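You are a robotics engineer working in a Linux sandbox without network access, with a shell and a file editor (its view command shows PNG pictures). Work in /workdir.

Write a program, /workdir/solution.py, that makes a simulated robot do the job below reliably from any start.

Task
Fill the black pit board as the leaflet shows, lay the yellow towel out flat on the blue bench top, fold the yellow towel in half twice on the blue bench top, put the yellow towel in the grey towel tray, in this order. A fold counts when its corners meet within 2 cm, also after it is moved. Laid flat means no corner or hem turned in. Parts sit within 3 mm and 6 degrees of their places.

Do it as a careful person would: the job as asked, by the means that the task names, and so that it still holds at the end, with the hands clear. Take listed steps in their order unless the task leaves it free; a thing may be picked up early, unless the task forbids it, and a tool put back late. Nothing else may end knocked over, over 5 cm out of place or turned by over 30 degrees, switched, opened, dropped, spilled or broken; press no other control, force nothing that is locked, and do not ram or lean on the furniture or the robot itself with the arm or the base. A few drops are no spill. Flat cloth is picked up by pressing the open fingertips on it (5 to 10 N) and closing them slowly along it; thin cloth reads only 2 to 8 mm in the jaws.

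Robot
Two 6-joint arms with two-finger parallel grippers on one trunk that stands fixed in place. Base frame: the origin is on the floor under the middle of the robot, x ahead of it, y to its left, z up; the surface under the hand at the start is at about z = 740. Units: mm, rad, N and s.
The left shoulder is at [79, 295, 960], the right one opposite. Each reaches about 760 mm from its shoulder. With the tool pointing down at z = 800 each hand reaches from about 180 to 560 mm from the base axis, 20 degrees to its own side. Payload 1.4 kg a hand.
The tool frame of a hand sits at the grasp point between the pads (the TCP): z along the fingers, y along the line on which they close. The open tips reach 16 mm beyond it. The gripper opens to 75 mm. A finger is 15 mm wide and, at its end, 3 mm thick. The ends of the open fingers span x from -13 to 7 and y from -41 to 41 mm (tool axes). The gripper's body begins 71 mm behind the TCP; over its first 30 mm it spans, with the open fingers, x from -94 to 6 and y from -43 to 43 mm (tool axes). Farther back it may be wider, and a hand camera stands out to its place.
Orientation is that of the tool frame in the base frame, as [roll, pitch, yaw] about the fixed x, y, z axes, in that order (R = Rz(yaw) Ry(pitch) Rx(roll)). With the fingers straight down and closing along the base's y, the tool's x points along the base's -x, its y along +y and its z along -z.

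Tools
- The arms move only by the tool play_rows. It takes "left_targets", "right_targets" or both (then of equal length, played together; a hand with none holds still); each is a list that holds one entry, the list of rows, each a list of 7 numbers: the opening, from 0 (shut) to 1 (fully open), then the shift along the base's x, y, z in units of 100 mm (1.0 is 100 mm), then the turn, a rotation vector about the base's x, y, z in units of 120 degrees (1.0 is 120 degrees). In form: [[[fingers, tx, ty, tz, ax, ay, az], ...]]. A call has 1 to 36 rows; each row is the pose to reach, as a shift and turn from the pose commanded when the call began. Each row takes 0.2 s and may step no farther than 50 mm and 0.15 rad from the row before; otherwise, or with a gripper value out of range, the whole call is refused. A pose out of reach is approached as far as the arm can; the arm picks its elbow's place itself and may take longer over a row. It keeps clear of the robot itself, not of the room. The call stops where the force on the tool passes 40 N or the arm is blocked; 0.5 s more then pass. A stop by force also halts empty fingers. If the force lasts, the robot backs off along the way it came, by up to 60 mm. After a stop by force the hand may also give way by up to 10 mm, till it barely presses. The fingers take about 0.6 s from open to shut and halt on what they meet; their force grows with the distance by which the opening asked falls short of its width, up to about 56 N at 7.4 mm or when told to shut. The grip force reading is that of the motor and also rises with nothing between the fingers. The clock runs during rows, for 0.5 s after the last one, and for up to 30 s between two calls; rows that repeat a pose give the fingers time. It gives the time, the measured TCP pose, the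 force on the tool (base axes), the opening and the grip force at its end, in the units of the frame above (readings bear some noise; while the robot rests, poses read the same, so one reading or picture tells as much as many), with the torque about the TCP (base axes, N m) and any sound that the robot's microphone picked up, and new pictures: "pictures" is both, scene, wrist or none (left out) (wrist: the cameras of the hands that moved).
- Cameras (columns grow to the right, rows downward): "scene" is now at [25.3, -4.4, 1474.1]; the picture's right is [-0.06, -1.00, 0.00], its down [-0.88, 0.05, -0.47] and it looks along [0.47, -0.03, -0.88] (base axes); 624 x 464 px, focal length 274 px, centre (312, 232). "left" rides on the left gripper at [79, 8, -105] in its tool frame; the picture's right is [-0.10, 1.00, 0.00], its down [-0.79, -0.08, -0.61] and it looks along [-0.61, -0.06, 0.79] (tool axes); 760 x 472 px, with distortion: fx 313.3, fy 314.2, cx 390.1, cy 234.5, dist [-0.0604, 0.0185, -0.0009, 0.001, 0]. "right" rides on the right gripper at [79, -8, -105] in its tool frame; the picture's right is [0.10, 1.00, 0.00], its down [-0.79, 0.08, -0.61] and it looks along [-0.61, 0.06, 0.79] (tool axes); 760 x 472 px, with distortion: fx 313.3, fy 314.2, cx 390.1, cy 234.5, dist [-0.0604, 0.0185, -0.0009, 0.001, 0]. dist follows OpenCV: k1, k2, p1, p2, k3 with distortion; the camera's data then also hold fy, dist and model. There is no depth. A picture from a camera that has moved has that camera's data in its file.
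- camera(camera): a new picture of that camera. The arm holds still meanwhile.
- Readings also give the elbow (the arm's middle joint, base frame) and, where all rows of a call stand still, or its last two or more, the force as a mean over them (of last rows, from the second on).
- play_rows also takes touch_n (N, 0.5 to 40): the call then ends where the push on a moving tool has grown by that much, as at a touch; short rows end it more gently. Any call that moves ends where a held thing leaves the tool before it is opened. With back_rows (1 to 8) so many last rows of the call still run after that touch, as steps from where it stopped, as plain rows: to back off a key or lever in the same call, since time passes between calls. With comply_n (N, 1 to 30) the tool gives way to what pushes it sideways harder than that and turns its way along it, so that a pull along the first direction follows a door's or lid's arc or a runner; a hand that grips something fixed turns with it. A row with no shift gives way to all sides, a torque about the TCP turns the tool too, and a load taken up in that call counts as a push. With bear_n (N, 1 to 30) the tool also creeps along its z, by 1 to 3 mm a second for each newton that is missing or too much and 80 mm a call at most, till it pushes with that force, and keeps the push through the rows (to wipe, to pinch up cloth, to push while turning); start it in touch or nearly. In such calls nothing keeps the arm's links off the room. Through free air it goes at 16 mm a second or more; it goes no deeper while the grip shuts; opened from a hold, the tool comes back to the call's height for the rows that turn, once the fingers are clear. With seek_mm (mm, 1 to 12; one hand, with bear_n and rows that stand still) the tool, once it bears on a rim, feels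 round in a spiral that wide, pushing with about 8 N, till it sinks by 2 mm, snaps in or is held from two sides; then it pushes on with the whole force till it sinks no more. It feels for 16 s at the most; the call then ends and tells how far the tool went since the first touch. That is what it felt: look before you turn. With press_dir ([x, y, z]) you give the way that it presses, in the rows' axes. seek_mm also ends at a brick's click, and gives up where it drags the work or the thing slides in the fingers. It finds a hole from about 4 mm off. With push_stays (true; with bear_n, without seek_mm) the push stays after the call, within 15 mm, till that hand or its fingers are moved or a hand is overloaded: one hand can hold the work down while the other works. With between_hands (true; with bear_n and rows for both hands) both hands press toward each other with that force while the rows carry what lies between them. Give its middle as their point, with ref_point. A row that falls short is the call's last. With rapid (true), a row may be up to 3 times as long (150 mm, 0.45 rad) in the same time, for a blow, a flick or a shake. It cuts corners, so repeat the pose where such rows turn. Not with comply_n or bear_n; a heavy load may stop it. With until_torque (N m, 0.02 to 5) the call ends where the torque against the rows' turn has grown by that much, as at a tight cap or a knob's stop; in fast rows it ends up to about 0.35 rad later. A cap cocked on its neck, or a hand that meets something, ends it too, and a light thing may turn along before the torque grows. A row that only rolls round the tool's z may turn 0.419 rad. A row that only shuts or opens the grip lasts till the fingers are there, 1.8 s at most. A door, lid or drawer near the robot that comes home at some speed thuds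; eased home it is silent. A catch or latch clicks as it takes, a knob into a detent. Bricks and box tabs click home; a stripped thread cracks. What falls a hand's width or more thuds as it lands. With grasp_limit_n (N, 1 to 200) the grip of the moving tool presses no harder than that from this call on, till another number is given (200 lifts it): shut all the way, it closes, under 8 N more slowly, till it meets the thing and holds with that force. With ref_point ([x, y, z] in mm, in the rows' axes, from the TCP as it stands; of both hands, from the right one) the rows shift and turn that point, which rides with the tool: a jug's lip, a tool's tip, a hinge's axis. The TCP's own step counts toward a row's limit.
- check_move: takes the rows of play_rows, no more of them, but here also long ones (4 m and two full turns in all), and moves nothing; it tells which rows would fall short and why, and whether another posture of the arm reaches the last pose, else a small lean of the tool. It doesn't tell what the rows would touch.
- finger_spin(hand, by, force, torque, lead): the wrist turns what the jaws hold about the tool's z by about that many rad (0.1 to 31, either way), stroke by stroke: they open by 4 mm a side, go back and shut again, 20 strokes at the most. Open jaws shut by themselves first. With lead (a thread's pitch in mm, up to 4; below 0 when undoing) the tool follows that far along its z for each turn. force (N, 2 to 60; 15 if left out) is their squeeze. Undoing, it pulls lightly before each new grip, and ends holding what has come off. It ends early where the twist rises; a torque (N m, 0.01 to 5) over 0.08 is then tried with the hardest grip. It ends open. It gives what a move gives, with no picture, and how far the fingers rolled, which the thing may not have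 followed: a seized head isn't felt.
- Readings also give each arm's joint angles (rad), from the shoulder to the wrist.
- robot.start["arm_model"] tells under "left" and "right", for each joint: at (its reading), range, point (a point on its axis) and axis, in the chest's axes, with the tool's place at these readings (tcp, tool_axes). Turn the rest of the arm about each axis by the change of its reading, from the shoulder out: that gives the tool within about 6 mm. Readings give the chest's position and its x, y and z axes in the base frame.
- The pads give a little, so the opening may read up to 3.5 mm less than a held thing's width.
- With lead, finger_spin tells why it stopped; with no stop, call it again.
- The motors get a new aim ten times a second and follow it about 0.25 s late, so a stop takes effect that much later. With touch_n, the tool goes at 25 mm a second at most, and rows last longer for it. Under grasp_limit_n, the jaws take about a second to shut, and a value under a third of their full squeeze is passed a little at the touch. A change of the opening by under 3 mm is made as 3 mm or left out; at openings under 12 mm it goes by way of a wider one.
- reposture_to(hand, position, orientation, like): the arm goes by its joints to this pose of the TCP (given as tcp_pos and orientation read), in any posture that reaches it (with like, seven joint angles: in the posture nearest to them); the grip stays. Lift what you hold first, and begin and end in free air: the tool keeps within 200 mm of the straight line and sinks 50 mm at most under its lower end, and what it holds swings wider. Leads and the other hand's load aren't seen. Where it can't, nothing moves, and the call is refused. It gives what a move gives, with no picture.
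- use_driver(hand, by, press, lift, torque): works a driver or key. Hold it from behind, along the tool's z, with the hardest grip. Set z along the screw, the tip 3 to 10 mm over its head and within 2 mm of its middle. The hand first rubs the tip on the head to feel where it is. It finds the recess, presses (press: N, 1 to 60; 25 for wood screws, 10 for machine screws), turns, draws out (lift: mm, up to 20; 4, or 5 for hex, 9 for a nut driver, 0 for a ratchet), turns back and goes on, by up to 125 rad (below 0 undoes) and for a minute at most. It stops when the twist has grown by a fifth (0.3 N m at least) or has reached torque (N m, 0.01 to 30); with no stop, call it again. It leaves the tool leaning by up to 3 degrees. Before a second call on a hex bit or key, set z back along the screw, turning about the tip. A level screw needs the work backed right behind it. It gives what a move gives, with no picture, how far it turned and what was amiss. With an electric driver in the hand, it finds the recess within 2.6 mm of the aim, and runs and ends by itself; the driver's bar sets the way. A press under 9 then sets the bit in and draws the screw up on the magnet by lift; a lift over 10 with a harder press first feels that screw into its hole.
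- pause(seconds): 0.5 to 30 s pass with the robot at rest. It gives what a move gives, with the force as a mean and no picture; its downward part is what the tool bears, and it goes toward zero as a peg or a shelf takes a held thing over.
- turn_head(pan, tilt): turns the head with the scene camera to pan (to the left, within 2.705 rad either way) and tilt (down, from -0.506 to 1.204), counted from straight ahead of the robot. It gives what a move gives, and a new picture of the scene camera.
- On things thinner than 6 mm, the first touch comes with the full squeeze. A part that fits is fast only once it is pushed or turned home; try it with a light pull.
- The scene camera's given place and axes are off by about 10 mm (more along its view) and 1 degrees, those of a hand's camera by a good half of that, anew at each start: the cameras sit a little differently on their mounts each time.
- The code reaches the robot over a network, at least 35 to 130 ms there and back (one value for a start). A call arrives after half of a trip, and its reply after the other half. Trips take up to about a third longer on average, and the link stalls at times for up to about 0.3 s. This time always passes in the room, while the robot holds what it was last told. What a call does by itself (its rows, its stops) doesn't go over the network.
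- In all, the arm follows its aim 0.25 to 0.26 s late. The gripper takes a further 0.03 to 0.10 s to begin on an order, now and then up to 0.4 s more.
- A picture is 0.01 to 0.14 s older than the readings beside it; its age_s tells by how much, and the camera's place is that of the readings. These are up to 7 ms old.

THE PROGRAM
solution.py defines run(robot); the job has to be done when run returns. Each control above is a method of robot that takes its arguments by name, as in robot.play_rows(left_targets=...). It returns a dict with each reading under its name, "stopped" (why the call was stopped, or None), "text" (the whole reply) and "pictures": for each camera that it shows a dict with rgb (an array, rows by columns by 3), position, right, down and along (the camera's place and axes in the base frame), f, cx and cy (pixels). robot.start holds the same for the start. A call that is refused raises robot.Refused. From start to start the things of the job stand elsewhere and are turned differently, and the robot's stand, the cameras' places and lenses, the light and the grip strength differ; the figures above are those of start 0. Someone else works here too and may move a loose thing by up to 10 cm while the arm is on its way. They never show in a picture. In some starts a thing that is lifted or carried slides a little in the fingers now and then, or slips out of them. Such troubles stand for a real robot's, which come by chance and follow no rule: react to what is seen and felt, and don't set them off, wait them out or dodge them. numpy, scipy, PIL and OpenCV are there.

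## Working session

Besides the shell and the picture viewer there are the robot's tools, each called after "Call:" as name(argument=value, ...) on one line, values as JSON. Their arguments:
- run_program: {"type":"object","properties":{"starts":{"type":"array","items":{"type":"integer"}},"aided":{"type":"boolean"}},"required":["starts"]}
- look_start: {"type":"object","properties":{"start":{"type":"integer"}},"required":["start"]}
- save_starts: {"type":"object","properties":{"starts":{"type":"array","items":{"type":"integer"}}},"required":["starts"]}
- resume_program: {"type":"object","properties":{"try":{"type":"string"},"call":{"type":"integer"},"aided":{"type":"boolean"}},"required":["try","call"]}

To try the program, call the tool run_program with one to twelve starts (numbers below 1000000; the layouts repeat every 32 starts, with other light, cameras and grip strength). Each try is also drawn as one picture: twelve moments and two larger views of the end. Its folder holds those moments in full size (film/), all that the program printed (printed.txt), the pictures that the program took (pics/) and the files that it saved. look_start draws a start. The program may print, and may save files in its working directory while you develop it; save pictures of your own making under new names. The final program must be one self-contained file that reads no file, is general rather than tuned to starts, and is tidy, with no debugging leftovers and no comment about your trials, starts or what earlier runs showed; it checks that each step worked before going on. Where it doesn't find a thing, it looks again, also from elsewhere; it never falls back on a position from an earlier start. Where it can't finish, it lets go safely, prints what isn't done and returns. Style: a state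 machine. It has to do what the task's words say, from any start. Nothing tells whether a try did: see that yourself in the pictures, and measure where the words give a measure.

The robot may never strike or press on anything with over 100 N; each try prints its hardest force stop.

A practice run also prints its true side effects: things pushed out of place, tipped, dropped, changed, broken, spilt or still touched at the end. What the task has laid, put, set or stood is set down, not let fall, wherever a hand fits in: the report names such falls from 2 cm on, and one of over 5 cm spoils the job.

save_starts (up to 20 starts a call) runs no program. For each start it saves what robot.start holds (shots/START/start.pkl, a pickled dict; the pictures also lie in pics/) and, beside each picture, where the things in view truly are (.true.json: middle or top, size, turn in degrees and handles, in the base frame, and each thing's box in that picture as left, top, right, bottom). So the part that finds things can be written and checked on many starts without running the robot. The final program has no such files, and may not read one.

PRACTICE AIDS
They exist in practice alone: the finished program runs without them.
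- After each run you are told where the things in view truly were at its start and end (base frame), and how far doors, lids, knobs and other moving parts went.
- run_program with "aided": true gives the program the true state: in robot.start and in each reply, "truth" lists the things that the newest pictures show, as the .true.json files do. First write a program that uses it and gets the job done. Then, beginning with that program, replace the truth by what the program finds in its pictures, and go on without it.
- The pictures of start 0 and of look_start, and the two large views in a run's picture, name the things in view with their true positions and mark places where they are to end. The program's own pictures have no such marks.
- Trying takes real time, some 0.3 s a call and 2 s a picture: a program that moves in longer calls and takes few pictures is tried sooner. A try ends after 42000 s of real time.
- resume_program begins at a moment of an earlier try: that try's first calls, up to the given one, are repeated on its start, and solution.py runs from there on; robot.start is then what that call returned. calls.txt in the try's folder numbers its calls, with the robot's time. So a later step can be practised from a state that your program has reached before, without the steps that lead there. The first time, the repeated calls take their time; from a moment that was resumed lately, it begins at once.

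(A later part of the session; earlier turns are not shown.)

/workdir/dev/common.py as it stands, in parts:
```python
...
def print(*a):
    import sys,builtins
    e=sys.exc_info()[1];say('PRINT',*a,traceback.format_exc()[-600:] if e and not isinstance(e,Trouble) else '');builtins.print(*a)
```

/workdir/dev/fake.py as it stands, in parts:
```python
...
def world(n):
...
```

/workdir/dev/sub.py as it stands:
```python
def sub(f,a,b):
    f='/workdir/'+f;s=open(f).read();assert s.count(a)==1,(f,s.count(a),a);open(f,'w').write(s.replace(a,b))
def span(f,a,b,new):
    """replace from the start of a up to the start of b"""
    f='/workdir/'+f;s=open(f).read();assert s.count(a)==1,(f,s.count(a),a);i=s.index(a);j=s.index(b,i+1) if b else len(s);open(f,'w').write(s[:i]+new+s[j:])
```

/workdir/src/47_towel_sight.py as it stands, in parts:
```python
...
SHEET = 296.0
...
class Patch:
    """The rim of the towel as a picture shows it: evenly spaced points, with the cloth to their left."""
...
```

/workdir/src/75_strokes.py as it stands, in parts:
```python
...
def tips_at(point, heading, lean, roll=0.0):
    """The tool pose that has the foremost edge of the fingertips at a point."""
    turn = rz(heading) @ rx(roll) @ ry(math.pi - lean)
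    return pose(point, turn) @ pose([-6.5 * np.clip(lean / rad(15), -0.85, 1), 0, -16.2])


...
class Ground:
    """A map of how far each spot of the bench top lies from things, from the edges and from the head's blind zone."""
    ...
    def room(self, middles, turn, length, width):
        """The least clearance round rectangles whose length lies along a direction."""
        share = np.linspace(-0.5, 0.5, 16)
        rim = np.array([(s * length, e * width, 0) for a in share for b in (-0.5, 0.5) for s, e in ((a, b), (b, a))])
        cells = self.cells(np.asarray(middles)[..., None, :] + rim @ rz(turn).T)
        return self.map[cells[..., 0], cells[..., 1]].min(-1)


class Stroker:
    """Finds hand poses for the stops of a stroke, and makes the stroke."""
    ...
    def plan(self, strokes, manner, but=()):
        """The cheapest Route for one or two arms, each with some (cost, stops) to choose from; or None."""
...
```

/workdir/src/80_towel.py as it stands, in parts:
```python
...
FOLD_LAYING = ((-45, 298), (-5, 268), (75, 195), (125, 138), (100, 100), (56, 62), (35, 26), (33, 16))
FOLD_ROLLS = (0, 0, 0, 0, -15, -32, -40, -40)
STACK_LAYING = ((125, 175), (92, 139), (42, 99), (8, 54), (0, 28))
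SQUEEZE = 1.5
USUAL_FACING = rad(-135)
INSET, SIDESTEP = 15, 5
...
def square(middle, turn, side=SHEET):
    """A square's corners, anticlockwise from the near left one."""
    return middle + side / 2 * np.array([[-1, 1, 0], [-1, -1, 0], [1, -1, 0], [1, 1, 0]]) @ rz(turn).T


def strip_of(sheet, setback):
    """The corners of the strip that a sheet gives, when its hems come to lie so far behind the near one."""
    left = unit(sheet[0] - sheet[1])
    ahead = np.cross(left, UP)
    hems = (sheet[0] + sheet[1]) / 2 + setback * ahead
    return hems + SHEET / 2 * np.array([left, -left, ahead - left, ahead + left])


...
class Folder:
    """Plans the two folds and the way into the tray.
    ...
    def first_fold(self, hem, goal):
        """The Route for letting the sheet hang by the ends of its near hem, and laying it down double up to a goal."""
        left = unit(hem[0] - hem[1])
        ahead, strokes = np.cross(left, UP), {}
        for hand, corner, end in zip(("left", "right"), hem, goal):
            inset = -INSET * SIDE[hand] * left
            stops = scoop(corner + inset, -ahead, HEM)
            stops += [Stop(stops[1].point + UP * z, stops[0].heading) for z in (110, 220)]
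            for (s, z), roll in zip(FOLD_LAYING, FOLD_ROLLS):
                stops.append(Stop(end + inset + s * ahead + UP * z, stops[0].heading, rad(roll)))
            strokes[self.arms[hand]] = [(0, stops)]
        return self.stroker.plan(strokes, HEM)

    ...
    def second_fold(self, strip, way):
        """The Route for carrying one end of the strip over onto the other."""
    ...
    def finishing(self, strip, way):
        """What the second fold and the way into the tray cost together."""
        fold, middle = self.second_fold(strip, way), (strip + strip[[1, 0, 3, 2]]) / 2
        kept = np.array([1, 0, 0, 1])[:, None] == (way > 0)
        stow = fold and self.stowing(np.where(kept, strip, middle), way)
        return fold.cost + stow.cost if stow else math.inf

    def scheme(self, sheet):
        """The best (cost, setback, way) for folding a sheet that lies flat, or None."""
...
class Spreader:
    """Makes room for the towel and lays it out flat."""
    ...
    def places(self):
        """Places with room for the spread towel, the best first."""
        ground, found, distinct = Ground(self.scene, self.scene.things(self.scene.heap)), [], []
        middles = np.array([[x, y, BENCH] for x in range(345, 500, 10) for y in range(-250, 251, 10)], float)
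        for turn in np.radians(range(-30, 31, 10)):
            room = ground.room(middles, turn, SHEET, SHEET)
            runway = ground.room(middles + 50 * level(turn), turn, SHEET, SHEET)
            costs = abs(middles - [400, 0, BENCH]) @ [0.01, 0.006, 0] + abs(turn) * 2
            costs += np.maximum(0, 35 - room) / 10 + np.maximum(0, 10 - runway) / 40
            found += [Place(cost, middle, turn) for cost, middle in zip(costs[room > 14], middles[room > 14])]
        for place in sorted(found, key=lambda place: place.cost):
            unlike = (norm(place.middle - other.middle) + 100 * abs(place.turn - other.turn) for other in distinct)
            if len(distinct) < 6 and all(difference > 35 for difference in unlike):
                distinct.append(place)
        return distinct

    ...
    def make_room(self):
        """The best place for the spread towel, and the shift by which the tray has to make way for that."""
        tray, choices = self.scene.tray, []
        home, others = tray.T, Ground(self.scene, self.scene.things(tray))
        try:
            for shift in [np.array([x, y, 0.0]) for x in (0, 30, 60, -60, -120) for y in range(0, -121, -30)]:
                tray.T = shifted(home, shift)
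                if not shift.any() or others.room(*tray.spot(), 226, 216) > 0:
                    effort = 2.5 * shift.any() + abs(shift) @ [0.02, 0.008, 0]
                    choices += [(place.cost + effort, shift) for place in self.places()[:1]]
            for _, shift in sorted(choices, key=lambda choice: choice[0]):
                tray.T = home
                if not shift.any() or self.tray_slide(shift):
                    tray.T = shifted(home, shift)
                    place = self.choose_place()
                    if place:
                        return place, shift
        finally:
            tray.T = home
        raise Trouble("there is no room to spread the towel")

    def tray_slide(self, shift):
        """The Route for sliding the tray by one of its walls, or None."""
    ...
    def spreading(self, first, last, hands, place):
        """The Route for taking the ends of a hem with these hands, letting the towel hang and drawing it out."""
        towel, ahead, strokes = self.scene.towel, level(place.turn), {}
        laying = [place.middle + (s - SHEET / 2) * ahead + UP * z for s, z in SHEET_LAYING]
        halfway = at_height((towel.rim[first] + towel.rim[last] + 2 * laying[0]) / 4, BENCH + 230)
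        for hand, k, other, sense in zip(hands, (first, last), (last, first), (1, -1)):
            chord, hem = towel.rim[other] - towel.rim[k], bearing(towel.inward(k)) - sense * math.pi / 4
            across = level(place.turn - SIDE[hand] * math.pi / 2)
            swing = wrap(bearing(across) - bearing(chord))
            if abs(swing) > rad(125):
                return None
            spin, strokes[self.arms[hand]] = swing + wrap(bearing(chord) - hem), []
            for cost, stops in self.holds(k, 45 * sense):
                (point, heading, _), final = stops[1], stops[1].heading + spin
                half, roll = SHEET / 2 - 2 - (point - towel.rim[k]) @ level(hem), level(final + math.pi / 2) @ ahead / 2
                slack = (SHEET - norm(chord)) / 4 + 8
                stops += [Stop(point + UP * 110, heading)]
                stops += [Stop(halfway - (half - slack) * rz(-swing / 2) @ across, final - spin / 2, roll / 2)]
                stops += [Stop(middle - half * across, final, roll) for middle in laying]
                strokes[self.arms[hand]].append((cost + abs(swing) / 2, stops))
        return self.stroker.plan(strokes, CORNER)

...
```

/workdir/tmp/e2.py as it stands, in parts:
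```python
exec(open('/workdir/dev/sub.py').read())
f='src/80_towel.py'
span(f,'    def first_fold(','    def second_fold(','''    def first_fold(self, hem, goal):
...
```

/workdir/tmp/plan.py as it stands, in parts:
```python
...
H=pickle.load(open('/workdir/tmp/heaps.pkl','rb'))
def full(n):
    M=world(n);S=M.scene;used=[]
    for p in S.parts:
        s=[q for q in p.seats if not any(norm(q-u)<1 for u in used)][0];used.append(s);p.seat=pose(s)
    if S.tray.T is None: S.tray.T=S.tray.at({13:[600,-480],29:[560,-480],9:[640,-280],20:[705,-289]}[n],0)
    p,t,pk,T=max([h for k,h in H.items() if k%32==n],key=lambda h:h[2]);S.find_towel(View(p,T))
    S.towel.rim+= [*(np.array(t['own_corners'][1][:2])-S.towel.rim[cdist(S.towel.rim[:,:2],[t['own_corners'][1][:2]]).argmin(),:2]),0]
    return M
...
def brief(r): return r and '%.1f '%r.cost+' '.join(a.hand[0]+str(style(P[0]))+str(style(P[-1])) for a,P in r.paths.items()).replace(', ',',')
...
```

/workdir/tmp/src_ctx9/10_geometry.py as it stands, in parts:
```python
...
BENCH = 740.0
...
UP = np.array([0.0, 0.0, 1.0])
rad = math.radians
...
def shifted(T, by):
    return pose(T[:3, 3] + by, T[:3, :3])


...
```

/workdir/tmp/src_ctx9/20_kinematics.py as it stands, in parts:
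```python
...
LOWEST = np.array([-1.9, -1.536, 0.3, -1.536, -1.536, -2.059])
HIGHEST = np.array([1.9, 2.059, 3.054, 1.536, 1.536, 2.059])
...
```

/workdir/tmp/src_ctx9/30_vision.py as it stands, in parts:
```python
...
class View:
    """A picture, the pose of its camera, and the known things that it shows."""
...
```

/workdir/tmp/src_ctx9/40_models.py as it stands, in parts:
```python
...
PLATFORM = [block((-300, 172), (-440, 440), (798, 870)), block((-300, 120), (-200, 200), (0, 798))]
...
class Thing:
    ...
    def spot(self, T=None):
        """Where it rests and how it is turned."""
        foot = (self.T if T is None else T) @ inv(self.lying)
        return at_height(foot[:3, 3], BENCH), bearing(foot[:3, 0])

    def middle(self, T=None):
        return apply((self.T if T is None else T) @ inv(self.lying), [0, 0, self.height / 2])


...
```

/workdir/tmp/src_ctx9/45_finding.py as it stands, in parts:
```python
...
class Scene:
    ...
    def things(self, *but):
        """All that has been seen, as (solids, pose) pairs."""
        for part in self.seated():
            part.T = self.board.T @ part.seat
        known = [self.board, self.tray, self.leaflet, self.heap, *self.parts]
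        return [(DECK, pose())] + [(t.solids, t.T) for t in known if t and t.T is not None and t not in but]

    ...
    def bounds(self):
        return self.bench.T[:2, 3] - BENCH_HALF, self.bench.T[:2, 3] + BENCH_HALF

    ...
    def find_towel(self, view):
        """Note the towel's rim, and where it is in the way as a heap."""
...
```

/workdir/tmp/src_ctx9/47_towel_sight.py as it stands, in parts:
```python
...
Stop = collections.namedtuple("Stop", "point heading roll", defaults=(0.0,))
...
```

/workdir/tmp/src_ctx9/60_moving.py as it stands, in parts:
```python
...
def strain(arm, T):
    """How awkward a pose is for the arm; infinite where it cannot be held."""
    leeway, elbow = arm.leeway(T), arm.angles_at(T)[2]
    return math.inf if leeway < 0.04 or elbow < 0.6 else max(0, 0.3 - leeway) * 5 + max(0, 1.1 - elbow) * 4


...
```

```bash
cd /workdir; cat > tmp/plan3.py <<'P'
exec(open('/workdir/tmp/plan.py').read().split("if __name__")[0])
class Done(Exception): pass
def flat(q):
    r=np.vstack([q[k]+np.outer(np.linspace(0,1,150,endpoint=False),q[(k+1)%4]-q[k]) for k in range(4)]);return Patch(r)
def setpatch(S,P):
    o=Patch.seen;Patch.seen=staticmethod(lambda *a:P);S.find_towel(None);Patch.seen=staticmethod(o)
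if __name__=='__main__':
  for n in map(int,sys.argv[1:]):
    p,t,pk,T=max([h for k,h in H.items() if k%32==n],key=lambda h:h[2])
    M=full(n);K=Stroker(M);F=Folder(K);P=Spreader(F);S=M.scene;t0=time.time();S.find_towel(View(p,T))
    try: place,shift=P.make_room()
    except Trouble as e: print(n,e);continue
    S.tray.T=shifted(S.tray.T,shift);got=[];t1=time.time()
    def pinch(route,m): got.append(route);raise Done
    K.pinch=pinch
    def go(f,*a):
        got.clear()
        try: f(*a)
        except Done: return brief(got[0])
    a=pk and go(P.spread,place,USUAL_FACING);t2=time.time();d=pk and not a and go(P.draw_near,place)
    q=square(place.middle,place.turn);setpatch(S,flat(q));b=go(P.spread,place,USUAL_FACING);far=go(P.spread,place,0.);c,sb,way=F.scheme(q)
    print(n,'%.0f+%.0fs'%(t1-t0,t2-t1),place.middle[:2].astype(int),round(math.degrees(place.turn)),shift[:2].astype(int) if shift.any() else '','H',a,d or '','|F',b and b.split()[0],'far',far and far.split()[0],'|',sb,way,brief(F.first_fold(q[:2],strip_of(q,sb)[:2])),flush=True)
P
(timeout 560 python tmp/plan3.py 0 1 2 3 4 5 6 7 8 9 10 11 12 13 14 15 > tmp/p1.txt 2>&1 &  timeout 560 python tmp/plan3.py 16 17 18 19 20 21 22 23 24 25 26 27 28 29 30 31 > tmp/p2.txt 2>&1; wait); cat tmp/p1.txt tmp/p2.txt | cut -c1-200
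```

```text
0 5+0s [405 -40] 0 [   0 -120] H 3.0 l(-58,25,9)(-90,25,14) r(11,25,9)(-67,15,11)  |F 6.5 far 3.2 | 74 -1 2.9 l(-90,15,9)(-90,15,40) r(90,25,-9)(90,25,-40)
1 1+1s [465  40] 0  H None 3.6 r(69,25,-9)(44,25,0) |F 0.9 far None | 37 1 1.9 l(-90,25,9)(-90,25,40) r(90,25,-9)(90,25,-40)
2 21+0s [ 455 -220] 10 [  0 -90] H False  |F 1.3 far 6.1 | 74 -1 3.0 l(-80,42,9)(-80,42,40) r(-80,25,9)(-80,25,40)
3 18+0s [395  40] 0 [  0 -60] H False  |F 6.7 far 3.7 | 111 1 4.4 l(90,-30,-9)(90,-30,-40) r(90,35,-9)(90,35,-40)
4 4+0s [425 -60] 0  H 8.9 l(-48,42,9)(-113,42,26) r(9,42,0)(-75,15,20)  |F 5.5 far 3.3 | 74 -1 2.2 l(-90,25,9)(-90,25,40) r(90,25,-9)(90,25,-40)
5 1+0s [465 -40] 0  H None 3.8 r(65,15,-9)(22,15,0) |F 12.0 far 9.9 | 37 -1 1.9 l(-90,25,9)(-90,25,40) r(90,25,-9)(90,25,-40)
6 7+0s [405  30] 0  H None 4.1 r(94,25,-9)(60,25,0) |F 5.7 far 3.7 | 111 1 1.8 l(-90,25,9)(-90,25,40) r(90,25,-9)(90,25,-40)
7 13+1s [425 -50] 0 [  30 -120] H 5.4 l(-67,25,9)(-90,25,14) r(46,42,9)(-66,15,14)  |F 9.2 far 5.1 | 74 -1 2.1 l(-90,25,9)(-90,25,40) r(90,25,-9)(90,25,-40)
8 7+0s [395 -50] 0  H False  |F 10.8 far 5.6 | 111 -1 4.5 l(-90,25,9)(-90,25,40) r(-90,-30,9)(-90,-30,40)
9 8+1s [425  20] 0  H None 4.2 r(60,25,-9)(49,25,0) |F 6.0 far 4.2 | 74 1 2.0 l(-90,25,9)(-90,25,40) r(90,25,-9)(90,25,-40)
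10 14+1s [395 -50] 0  H 4.3 l(-47,42,9)(-102,42,14) r(28,42,9)(-66,15,-1)  |F 8.1 far 2.9 | 111 -1 4.4 l(-90,35,9)(-90,35,40) r(-90,-30,9)(-90,-30,40)
11 15+2s [385 -40] 0  H 3.6 l(-49,25,9)(-102,42,14) r(32,35,9)(-66,15,-1)  |F 8.0 far 2.9 | 111 -1 7.1 l(-90,25,9)(-90,25,40) r(90,25,-9)(90,25,-40)
12 2+0s [425 -10] 0 [  0 -60] H False  |F 5.4 far 4.3 | 74 -1 2.0 l(-90,25,9)(-90,25,40) r(90,25,-9)(90,25,-40)
13 24+0s [ 445 -220] 10 [  0 -30] H 5.1 l(-62,42,9)(-80,42,14) r(3,42,9)(-80,42,14)  |F 1.3 far 7.6 | 111 -1 3.3 l(-80,42,9)(-80,42,40) r(-80,35,9)(-80,35,40)
14 80+0s [445 -80] -10 [-60 -60] H False  |F 7.8 far 6.3 | 74 -1 3.6 l(80,-30,-9)(80,-30,-40) r(80,15,-9)(80,15,-40)
15 14+0s [435 -60] 0  H False  |F 5.7 far 4.8 | 74 -1 2.3 l(-90,25,9)(-90,25,40) r(90,35,-9)(90,35,-40)
16 28+0s [ 495 -100] -10 [  0 -30] H None 3.5 r(103,25,-9)(46,25,0) |F 4.8 far 8.2 | 0 -1 2.8 l(-100,35,9)(-100,35,40) r(80,15,-9)(80,15,-40)
17 there is no room to spread the towel
18 6+0s [425 -70] 0  H False  |F 5.8 far 3.8 | 111 -1 2.8 l(-90,35,9)(-90,35,40) r(-90,-30,9)(-90,-30,40)
19 6+0s [395   0] 0 [  0 -60] H False  |F 7.3 far 2.9 | 111 -1 5.4 l(-90,25,9)(-90,25,40) r(-90,-30,9)(-90,-30,40)
20 7+1s [475  10] 0  H 3.9 l(-57,25,9)(-90,25,29) r(0,42,9)(-54,25,29)  |F 4.9 far 6.0 | 0 1 2.1 l(-90,15,9)(-90,15,40) r(90,15,-9)(90,15,-40)
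21 21+0s [425 -30] 0 [  0 -90] H False  |F 5.3 far 3.7 | 74 -1 2.0 l(-90,25,9)(-90,25,40) r(90,25,-9)(90,25,-40)
22 6+0s [415 -30] -10 [  0 -90] H False  |F 9.1 far 4.1 | 74 1 4.3 l(-100,35,9)(-100,35,40) r(80,15,-9)(80,15,-40)
23 7+0s [415  10] 0  H False  |F 9.2 far 5.4 | 74 1 2.0 l(-90,15,9)(-90,15,40) r(90,15,-9)(90,15,-40)
24 43+0s [445 110] 10 [  0 -60] H False  |F 0.9 far 5.5 | 74 1 4.1 l(-80,25,9)(-80,25,40) r(100,42,-9)(100,42,-40)
25 9+1s [395 -20] 0 [   0 -120] H 3.6 l(-58,25,9)(-90,15,14) r(22,35,9)(-66,0,14)  |F 7.6 far 2.9 | 74 -1 6.3 l(-90,15,9)(-90,15,40) r(90,15,-9)(90,15,-40)
26 there is no room to spread the towel
27 20+1s [445 220] -10  H None 3.3 l(-60,25,9)(-93,15,0) |F 1.3 far 7.9 | 111 -1 3.1 l(80,35,-9)(80,35,-40) r(80,42,-9)(80,42,-40)
```

```bash
cd /workdir; cat > tmp/t1.py <<'P'
exec(open('/workdir/tmp/plan3.py').read().split("if __name__")[0])
M=full(1);S=M.scene;a=M.arms['right'];S.heap=None;cl=M.room(a,other=False)
print('right hand heading 90; strain/clearance; rows x; cols lean -15 0 15 25 35')
for z,roll in ((0,-9),(16,-40),(16,-25),(138,0),(298,0),(298,-30)):
  for y in (-133,-200,-60):
    print('z',z,'roll',roll,'y',y,' || '.join('x%d '%x+' '.join('%.1f/%d'%(min(9.9,strain(a,T)),cl(T,30,True)) for l in (0,15,25) for T in [tips_at(np.array([x,y,BENCH+z]),rad(90),rad(l),rad(roll))]) for x in ((250,280,320,370) if z!=138 else (420,460,500,540))))
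print(PLATFORM[0].low,PLATFORM[0].high,np.degrees(LOWEST),np.degrees(HIGHEST))
P
python tmp/t1.py
```

```text
Traceback (most recent call last):
  File "/workdir/tmp/t1.py", line 1, in <module>
    exec(open('/workdir/tmp/plan3.py').read().split("if __name__")[0])
    ~~~~^^^^^^^^^^^^^^^^^^^^^^^^^^^^^^^^^^^^^^^^^^^^^^^^^^^^^^^^^^^^^^
  File "<string>", line 1
    exec(open('/workdir/tmp/plan.py').read().split("
                                                   ^
SyntaxError: unterminated string literal (detected at line 1)
```

```bash
cd /workdir; sed -i '1s/.*/exec(open("\/workdir\/tmp\/plan3.py").read().split("\\nif __name__")[0])/' tmp/t1.py; python tmp/t1.py
```

```text
right hand heading 90; strain/clearance; rows x; cols lean -15 0 15 25 35
z 0 roll -9 y -133 x250 0.0/0 0.0/6 0.0/4 || x280 0.0/29 0.0/28 0.0/28 || x320 0.0/68 0.0/68 0.0/61 || x370 0.0/60 0.0/60 0.0/57
z 0 roll -9 y -200 x250 0.0/0 0.0/6 0.4/4 || x280 0.0/29 0.0/28 0.0/28 || x320 0.0/68 0.0/68 0.0/61 || x370 0.0/60 0.0/60 0.0/57
z 0 roll -9 y -60 x250 0.0/0 0.0/6 0.0/4 || x280 0.0/29 0.0/28 0.0/28 || x320 0.0/58 0.0/68 0.0/61 || x370 0.0/62 0.0/59 0.0/57
z 16 roll -40 y -133 x250 0.0/-52 0.7/-46 9.9/-46 || x280 0.0/-29 0.5/-35 1.2/-34 || x320 0.0/-19 0.1/-19 0.7/-21 || x370 0.0/30 0.0/26 0.0/25
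z 16 roll -40 y -200 x250 0.9/-52 9.9/-46 9.9/-47 || x280 0.7/-29 9.9/-35 9.9/-34 || x320 0.2/-19 1.1/-19 9.9/-21 || x370 0.0/30 0.3/26 0.6/26
z 16 roll -40 y -60 x250 0.0/-52 0.0/-46 0.1/-46 || x280 0.0/-29 0.0/-35 0.0/-34 || x320 0.0/-19 0.0/-19 0.0/-21 || x370 0.0/30 0.0/26 0.0/26
z 16 roll -25 y -133 x250 0.0/-28 0.1/-25 0.8/-25 || x280 0.0/1 0.0/-2 0.4/-2 || x320 0.0/20 0.0/18 0.0/19 || x370 0.0/66 0.0/67 0.0/62
z 16 roll -25 y -200 x250 0.2/-28 1.1/-25 9.9/-25 || x280 0.0/1 0.7/-2 1.1/-2 || x320 0.0/20 0.0/18 0.4/19 || x370 0.0/65 0.0/67 0.0/63
z 16 roll -25 y -60 x250 0.0/-28 0.0/-25 0.0/-25 || x280 0.0/1 0.0/-2 0.0/-2 || x320 0.0/20 0.0/18 0.0/19 || x370 0.0/54 0.0/67 0.0/61
z 138 roll 0 y -133 x420 0.0/75 0.0/75 0.0/75 || x460 0.1/75 0.0/75 0.0/75 || x500 2.5/75 0.5/75 0.0/75 || x540 9.9/75 9.9/75 2.1/75
z 138 roll 0 y -200 x420 0.0/75 0.0/75 0.0/75 || x460 0.0/75 0.0/75 0.0/75 || x500 0.7/75 0.0/75 0.0/75 || x540 9.9/75 2.3/75 1.6/75
z 138 roll 0 y -60 x420 0.4/75 0.0/75 0.0/75 || x460 2.7/75 0.3/75 0.0/75 || x500 9.9/75 2.6/75 0.8/75 || x540 9.9/75 9.9/75 9.9/75
z 298 roll 0 y -133 x250 9.9/63 1.1/75 0.7/75 || x280 9.9/75 1.2/75 0.7/75 || x320 9.9/75 9.9/75 0.9/75 || x370 9.9/75 9.9/75 1.2/75
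z 298 roll 0 y -200 x250 9.9/75 9.9/75 9.9/75 || x280 9.9/75 9.9/75 9.9/75 || x320 9.9/75 9.9/75 9.9/75 || x370 9.9/75 9.9/75 9.9/75
z 298 roll 0 y -60 x250 9.9/49 1.0/51 0.2/75 || x280 9.9/57 1.1/74 0.4/75 || x320 9.9/68 9.9/72 0.6/75 || x370 9.9/75 9.9/75 1.4/75
z 298 roll -30 y -133 x250 0.2/36 0.0/45 0.0/54 || x280 0.0/45 0.0/47 0.0/75 || x320 0.0/59 0.0/75 0.0/75 || x370 0.0/75 0.0/75 0.0/75
z 298 roll -30 y -200 x250 0.2/48 0.0/75 0.0/75 || x280 0.0/60 0.0/75 0.0/75 || x320 0.0/75 0.0/75 0.0/75 || x370 0.0/75 0.0/75 0.0/75
z 298 roll -30 y -60 x250 0.4/18 0.0/28 0.0/23 || x280 0.2/29 0.0/29 0.0/48 || x320 0.0/39 0.0/54 0.0/60 || x370 0.0/67 0.0/65 0.0/75
[-300. -440.  798.] [172. 440. 870.] [-108.86  -88.01   17.19  -88.01  -88.01 -117.97] [108.86 117.97 174.98  88.01  88.01 117.97]
```

```bash
cd /workdir; cat > tmp/e3.py <<'P'
exec(open('/workdir/dev/sub.py').read())
f='src/80_towel.py'
sub(f,'FOLD_ROLLS = (0, 0, 0, 0, -15, -32, -40, -40)\n','FOLD_ROLL = -27\n')
sub(f,'''            stops += [Stop(stops[1].point + UP * z, stops[0].heading) for z in (110, 220)]
            for (s, z), roll in zip(FOLD_LAYING, FOLD_ROLLS):
                stops.append(Stop(end + inset + s * ahead + UP * z, stops[0].heading, rad(roll)))
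            strokes[self.arms[hand]] = [(0, stops)]
''','''            points = [stops[1].point + s * ahead + UP * z for s, z in ((30, 110), (40, 220))]
            points += [end + inset + s * ahead + UP * z for s, z in FOLD_LAYING]
            strokes[self.arms[hand]] = [(0, stops + [Stop(point, stops[0].heading, rad(FOLD_ROLL)) for point in points])]
''')
sub(f,'middles - [400, 0, BENCH]','middles - [435, 0, BENCH]')
sub(f,'range(345, 500, 10)','range(375, 520, 10)')
sub(f,'@ ahead / 2','@ ahead / 3')
P
python tmp/e3.py; (timeout 560 python tmp/plan3.py 0 1 2 3 5 7 8 10 11 13 14 > tmp/p1.txt 2>&1 &  timeout 560 python tmp/plan3.py 16 17 19 22 24 25 26 27 28 29 30 31 > tmp/p2.txt 2>&1; wait); cat tmp/p1.txt tmp/p2.txt | sed -e 's/H [0-9.]* l.*|F/H ok |F/; s/H False//' | cut -c1-170
```

```text
0 2+1s [425 -40] 0 [   0 -120] H ok |F 5.3 far 3.5 | 74 -1 0.2 l(-90,15,9)(-90,15,27) r(90,15,-9)(90,15,-27)
1 2+1s [465  40] 0  H None 3.6 r(69,25,-9)(44,25,0) |F 1.5 far None | 37 1 0.2 l(-90,15,9)(-90,15,27) r(90,15,-9)(90,15,-27)
2 6+0s [ 415 -210] 0 [  0 -90]   |F 1.2 far 5.8 | 74 -1 0.3 l(-90,15,9)(-90,15,27) r(-90,15,9)(-90,15,27)
3 19+0s [435   0] 10 [  0 -90]   |F 1.3 far 4.8 | 37 -1 0.2 l(-80,15,9)(-80,15,27) r(100,15,-9)(100,15,-27)
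5 1+0s [465 -40] 0  H None 3.8 r(65,15,-9)(22,15,0) |F 12.0 far 9.9 | 0 -1 0.2 l(-90,15,9)(-90,15,27) r(90,15,-9)(90,15,-27)
7 8+1s [425 -50] 0 [   0 -120] H ok |F 6.1 far 3.7 | 74 -1 0.2 l(-90,15,9)(-90,15,27) r(90,15,-9)(90,15,-27)
8 6+0s [395 -50] 0    |F 10.8 far 5.6 | 74 -1 3.0 l(-90,15,9)(-90,15,27) r(-90,-30,9)(-90,-30,27)
10 12+0s [ 435 -130] 0  H ok |F 6.1 far 4.8 | 37 -1 0.2 l(-90,15,9)(-90,15,27) r(90,15,-9)(90,15,-27)
11 14+1s [415 -90] 10  H ok |F 1.8 far 3.8 | 74 -1 1.0 l(-80,0,9)(-80,0,27) r(100,15,-9)(100,15,-27)
13 1+0s [ 435 -190] 0  H ok |F 1.2 far None | 37 -1 0.2 l(-90,15,9)(-90,15,27) r(-90,15,9)(-90,15,27)
14 2+0s [ 435 -100] 0 [  0 -90]   |F 5.9 far 4.5 | 37 -1 0.2 l(-90,15,9)(-90,15,27) r(90,15,-9)(90,15,-27)
16 2+0s [ 465 -110] 0  H None 3.9 r(103,25,-9)(46,25,0) |F 8.3 far 7.3 | 37 -1 0.2 l(-90,15,9)(-90,15,27) r(90,15,-9)(90,15,-27)
17 2+1s [495 100] 0  H ok |F 5.3 far 6.7 | 0 1 0.2 l(-90,15,9)(-90,15,27) r(90,15,-9)(90,15,-27)
19 4+0s [425 -20] 10 [  0 -60]   |F 1.3 far 3.7 | 37 -1 0.2 l(-80,15,9)(-80,15,27) r(100,15,-9)(100,15,-27)
22 4+0s [415 -30] 0 [  0 -90]   |F 5.3 far 3.4 | 37 -1 0.2 l(-90,15,9)(-90,15,27) r(90,15,-9)(90,15,-27)
24 2+0s [435 180] 0    |F 5.7 far 5.8 | 37 -1 0.2 l(90,15,-9)(90,15,-27) r(90,15,-9)(90,15,-27)
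25 7+1s [415 -20] 10 [   0 -120] H ok |F 1.6 far 3.6 | 37 -1 0.8 l(-80,0,9)(-80,0,27) r(100,15,-9)(100,15,-27)
26 there is no room to spread the towel
27 3+1s [435 210] 0  H None 3.2 l(-60,25,9)(-105,15,-15) |F 6.2 far 7.7 | 37 -1 0.5 l(90,15,-9)(90,15,-27) r(90,25,-9)(90,25,-27)
28 2+0s [ 405 -170] 0    |F 10.3 far 4.7 | 74 -1 0.2 l(-90,15,9)(-90,15,27) r(-90,15,9)(-90,15,27)
29 1+0s [ 435 -180] 0  H ok |F 1.2 far 5.5 | 37 -1 0.2 l(-90,15,9)(-90,15,27) r(-90,15,9)(-90,15,27)
30 6+1s [405 120] 0  H None 4.2 l(-83,25,9)(-114,15,0) |F 7.1 far 4.9 | 74 1 0.2 l(-90,15,9)(-90,15,27) r(90,15,-9)(90,15,-27)
31 1+0s [ 435 -100] 0    |F 6.4 far 4.8 | 37 -1 0.2 l(-90,15,9)(-90,15,27) r(90,15,-9)(90,15,-27)
```

```bash
cd /workdir; cat > tmp/e4.py <<'P'
exec(open('/workdir/dev/sub.py').read())
f='src/80_towel.py'
sub(f,'rad(-135)','rad(-150)')
P
python tmp/e4.py; cat > tmp/t1.py <<'P'
exec(open("/workdir/tmp/plan3.py").read().split("\nif __name__")[0])
M=full(26);S=M.scene;K=Stroker(M);F=Folder(K);P=Spreader(F);print(S.board.spot(),S.tray.spot(),S.leaflet.spot(),S.bounds())
tray=S.tray;home,others=tray.T,Ground(S,S.things(tray))
for shift in [np.array([x, y, 0.0]) for x in (0, 30, 60, -60, -120) for y in range(0, -151, -30)]:
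    tray.T=shifted(home,shift);pl=P.places();r=others.room(*tray.spot(),226,216)
    if pl and r>0:
        q=square(*pl[0][1:]);st=strip_of(q,37);a=[(F.first_fold(q[:2],st[:2]) is not None,F.second_fold(st,w) is not None,F.finishing(st,w)<99) for w in (1,-1)];tray.T=home
        print(shift[:2],round(r),pl[0].middle[:2],round(pl[0].turn,1),P.tray_slide(shift) is not None,a)
P
timeout 500 python tmp/t1.py;  timeout 500 python tmp/plan3.py 5 8 16 28 | cut -c1-150
```

```text
(array([475.,  30., 740.]), -1.8675022996339325) (array([ 439., -480.,  740.]), -1.4486232791552935) (array([710.27,  30.  , 740.  ]), 0.0) (array([ 148., -870.]), array([848., 430.]))
[  0. -90.] 111 [ 375. -250.] -0.2 True [(False, False, False), (False, True, False)]
[   0. -120.] 141 [ 375. -250.] -0.2 True [(False, False, False), (False, True, False)]
[   0. -150.] 114 [ 375. -250.] -0.2 True [(False, False, False), (False, True, False)]
[ 30. -90.] 111 [ 375. -250.] -0.2 True [(False, False, False), (False, True, False)]
[  30. -120.] 141 [ 375. -250.] -0.2 True [(False, False, False), (False, True, False)]
[  30. -150.] 114 [ 375. -250.] -0.2 True [(False, False, False), (False, True, False)]
[ 60. -90.] 113 [ 375. -250.] -0.2 True [(False, False, False), (False, True, False)]
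[  60. -120.] 143 [ 375. -250.] -0.2 True [(False, False, False), (False, True, False)]
[  60. -150.] 114 [ 375. -250.] -0.2 True [(False, False, False), (False, True, False)]
[-60. -90.] 81 [ 375. -250.] -0.2 True [(False, False, False), (False, True, False)]
[ -60. -120.] 81 [ 375. -250.] -0.2 True [(False, False, False), (False, True, False)]
[ -60. -150.] 81 [ 375. -250.] -0.2 True [(False, False, False), (False, True, False)]
[-120.  -60.] 21 [ 395. -250.] -0.2 True [(False, False, False), (False, False, False)]
[-120.  -90.] 21 [ 375. -250.] -0.2 True [(False, False, False), (False, True, False)]
[-120. -120.] 21 [ 375. -250.] -0.2 True [(False, False, False), (False, True, False)]
[-120. -150.] 21 [ 375. -250.] -0.2 True [(False, False, False), (False, True, False)]
5 1+0s [465 -40] 0  H None 3.8 r(65,15,-9)(22,15,0) |F 1.5 far 9.9 | 0 -1 0.2 l(-90,15,9)(-90,15,27) r(90,15,-9)(90,15,-27)
8 6+0s [395 -50] 0  H False  |F 2.9 far 5.6 | 74 -1 3.0 l(-90,15,9)(-90,15,27) r(-90,-30,9)(-90,-30,27)
16 2+0s [ 465 -110] 0  H None 3.9 r(103,25,-9)(46,25,0) |F 1.3 far 7.3 | 37 -1 0.2 l(-90,15,9)(-90,15,27) r(90,15,-9)(90,15,-27)
28 2+0s [ 405 -170] 0  H False  |F 1.4 far 4.7 | 74 -1 0.2 l(-90,15,9)(-90,15,27) r(-90,15,9)(-90,15,27)
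```

```bash
cd /workdir; sed -i 's/range(-250, 251, 10)/range(-300, 301, 10)/; s/for y in range(0, -121, -30)/for y in range(0, -151, -30)/' src/80_towel.py; timeout 500 python tmp/t1.py | tail -n +2 | head -12;  timeout 500 python tmp/plan3.py 26 | cut -c1-190
```

```text
[  0. -90.] 111 [ 405. -270.] 0.0 True [(False, True, np.True_), (False, True, np.True_)]
[   0. -120.] 141 [ 405. -290.] 0.0 True [(False, True, np.True_), (False, True, np.True_)]
[   0. -150.] 114 [ 405. -290.] 0.0 True [(False, True, np.True_), (False, True, np.True_)]
[ 30. -90.] 111 [ 405. -270.] 0.0 True [(False, True, np.True_), (False, True, np.True_)]
[  30. -120.] 141 [ 405. -290.] 0.0 True [(False, True, np.True_), (False, True, np.True_)]
[  30. -150.] 114 [ 405. -290.] 0.0 True [(False, True, np.True_), (False, True, np.True_)]
[ 60. -90.] 113 [ 385. -280.] 0.0 True [(False, True, False), (False, True, False)]
[  60. -120.] 143 [ 405. -290.] 0.0 True [(False, True, np.True_), (False, True, np.True_)]
[  60. -150.] 114 [ 405. -290.] 0.0 True [(False, True, np.True_), (False, True, np.True_)]
[-60. -90.] 81 [ 405. -270.] 0.0 True [(False, True, np.True_), (False, True, np.True_)]
[ -60. -120.] 81 [ 405. -290.] 0.0 True [(False, True, np.True_), (False, True, np.True_)]
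[ -60. -150.] 81 [ 405. -290.] 0.0 True [(False, True, np.True_), (False, True, np.True_)]
26 3+0s [ 405 -290] 0 [   0 -120] H 5.3 l(-63,42,9)(-102,42,19) r(14,25,9)(-90,25,4)  |F 1.8 far None | 74 -1 1.0 l(-90,42,9)(-90,42,27) r(-90,15,9)(-90,15,27)
```

```bash
cd /workdir; cat > tmp/t2.py <<'P'
exec(open("/workdir/tmp/plan3.py").read().split("\nif __name__")[0])
for n in map(int,sys.argv[1:]):
    M=full(n);S=M.scene;W=world(n).scene
    P=Spreader(Folder(Stroker(M)));pl=P.places()
    if not pl: continue
    loose=[p for p in W.parts if p.T is not None];G=Ground(S,[(p.solids,p.T) for p in loose])
    print(n,len(loose),[(p.middle[:2].astype(int).tolist(),int(G.room(p.middle+[40,0,0],p.turn,SHEET+80,SHEET)),[q.name for q in loose if (abs(q.middle()-p.middle-[20,0,0])[:2]<[220,200]).all()]) for p in pl[:1]],flush=True)
P
timeout 500 python tmp/t2.py $(seq 0 31)
```

```text
0 8 [([475, -250], -9, ['pressure tester'])]
1 8 [([465, 40], 6, ['valve tool'])]
3 8 [([375, 70], -19, ['red wheel nut', 'socket', 'valve tool'])]
4 8 [([435, -60], -9, ['blue wheel nut', 'blue wheel nut', 'valve tool'])]
5 8 [([465, -40], -9, ['red wheel nut', 'blue wheel nut', 'socket', 'valve tool'])]
6 8 [([435, 30], -3, ['red wheel nut', 'red wheel nut', 'blue wheel nut', 'socket', 'valve tool'])]
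7 8 [([495, -260], -8, ['pressure tester'])]
8 8 [([395, -50], 6, ['red wheel nut', 'blue wheel nut', 'valve tool'])]
9 8 [([435, 20], -15, ['red wheel nut', 'blue wheel nut', 'socket', 'valve tool'])]
10 8 [([395, -50], -8, ['blue wheel nut', 'socket', 'valve tool'])]
11 8 [([385, -40], -4, ['red wheel nut', 'blue wheel nut', 'valve tool'])]
13 8 [([435, -190], -4, ['socket', 'valve tool'])]
15 8 [([435, -60], -6, ['blue wheel nut', 'valve tool'])]
16 8 [([465, -110], 12, ['socket', 'valve tool'])]
17 8 [([495, 60], -9, ['red wheel nut', 'red wheel nut', 'blue wheel nut'])]
18 8 [([435, -70], 6, ['red wheel nut', 'blue wheel nut', 'socket', 'valve tool'])]
19 8 [([515, -250], 36, ['pressure tester'])]
20 8 [([475, 10], -16, ['red wheel nut', 'blue wheel nut', 'socket', 'valve tool'])]
21 8 [([425, 10], 17, ['red wheel nut', 'valve tool'])]
22 8 [([465, -250], -9, ['pressure tester'])]
23 8 [([375, 0], -9, ['blue wheel nut', 'blue wheel nut', 'valve tool'])]
24 8 [([435, 180], -4, ['blue wheel nut', 'socket', 'valve tool'])]
25 8 [([515, -210], 38, [])]
27 8 [([435, 210], -6, ['red wheel nut', 'red wheel nut', 'socket', 'valve tool'])]
28 8 [([405, -170], -17, ['red wheel nut', 'blue wheel nut', 'socket'])]
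29 8 [([435, -180], -9, ['blue wheel nut', 'socket', 'pressure tester'])]
30 8 [([405, 120], 21, ['socket', 'valve tool'])]
31 8 [([435, -100], -6, ['red wheel nut', 'blue wheel nut', 'socket', 'valve tool'])]
```

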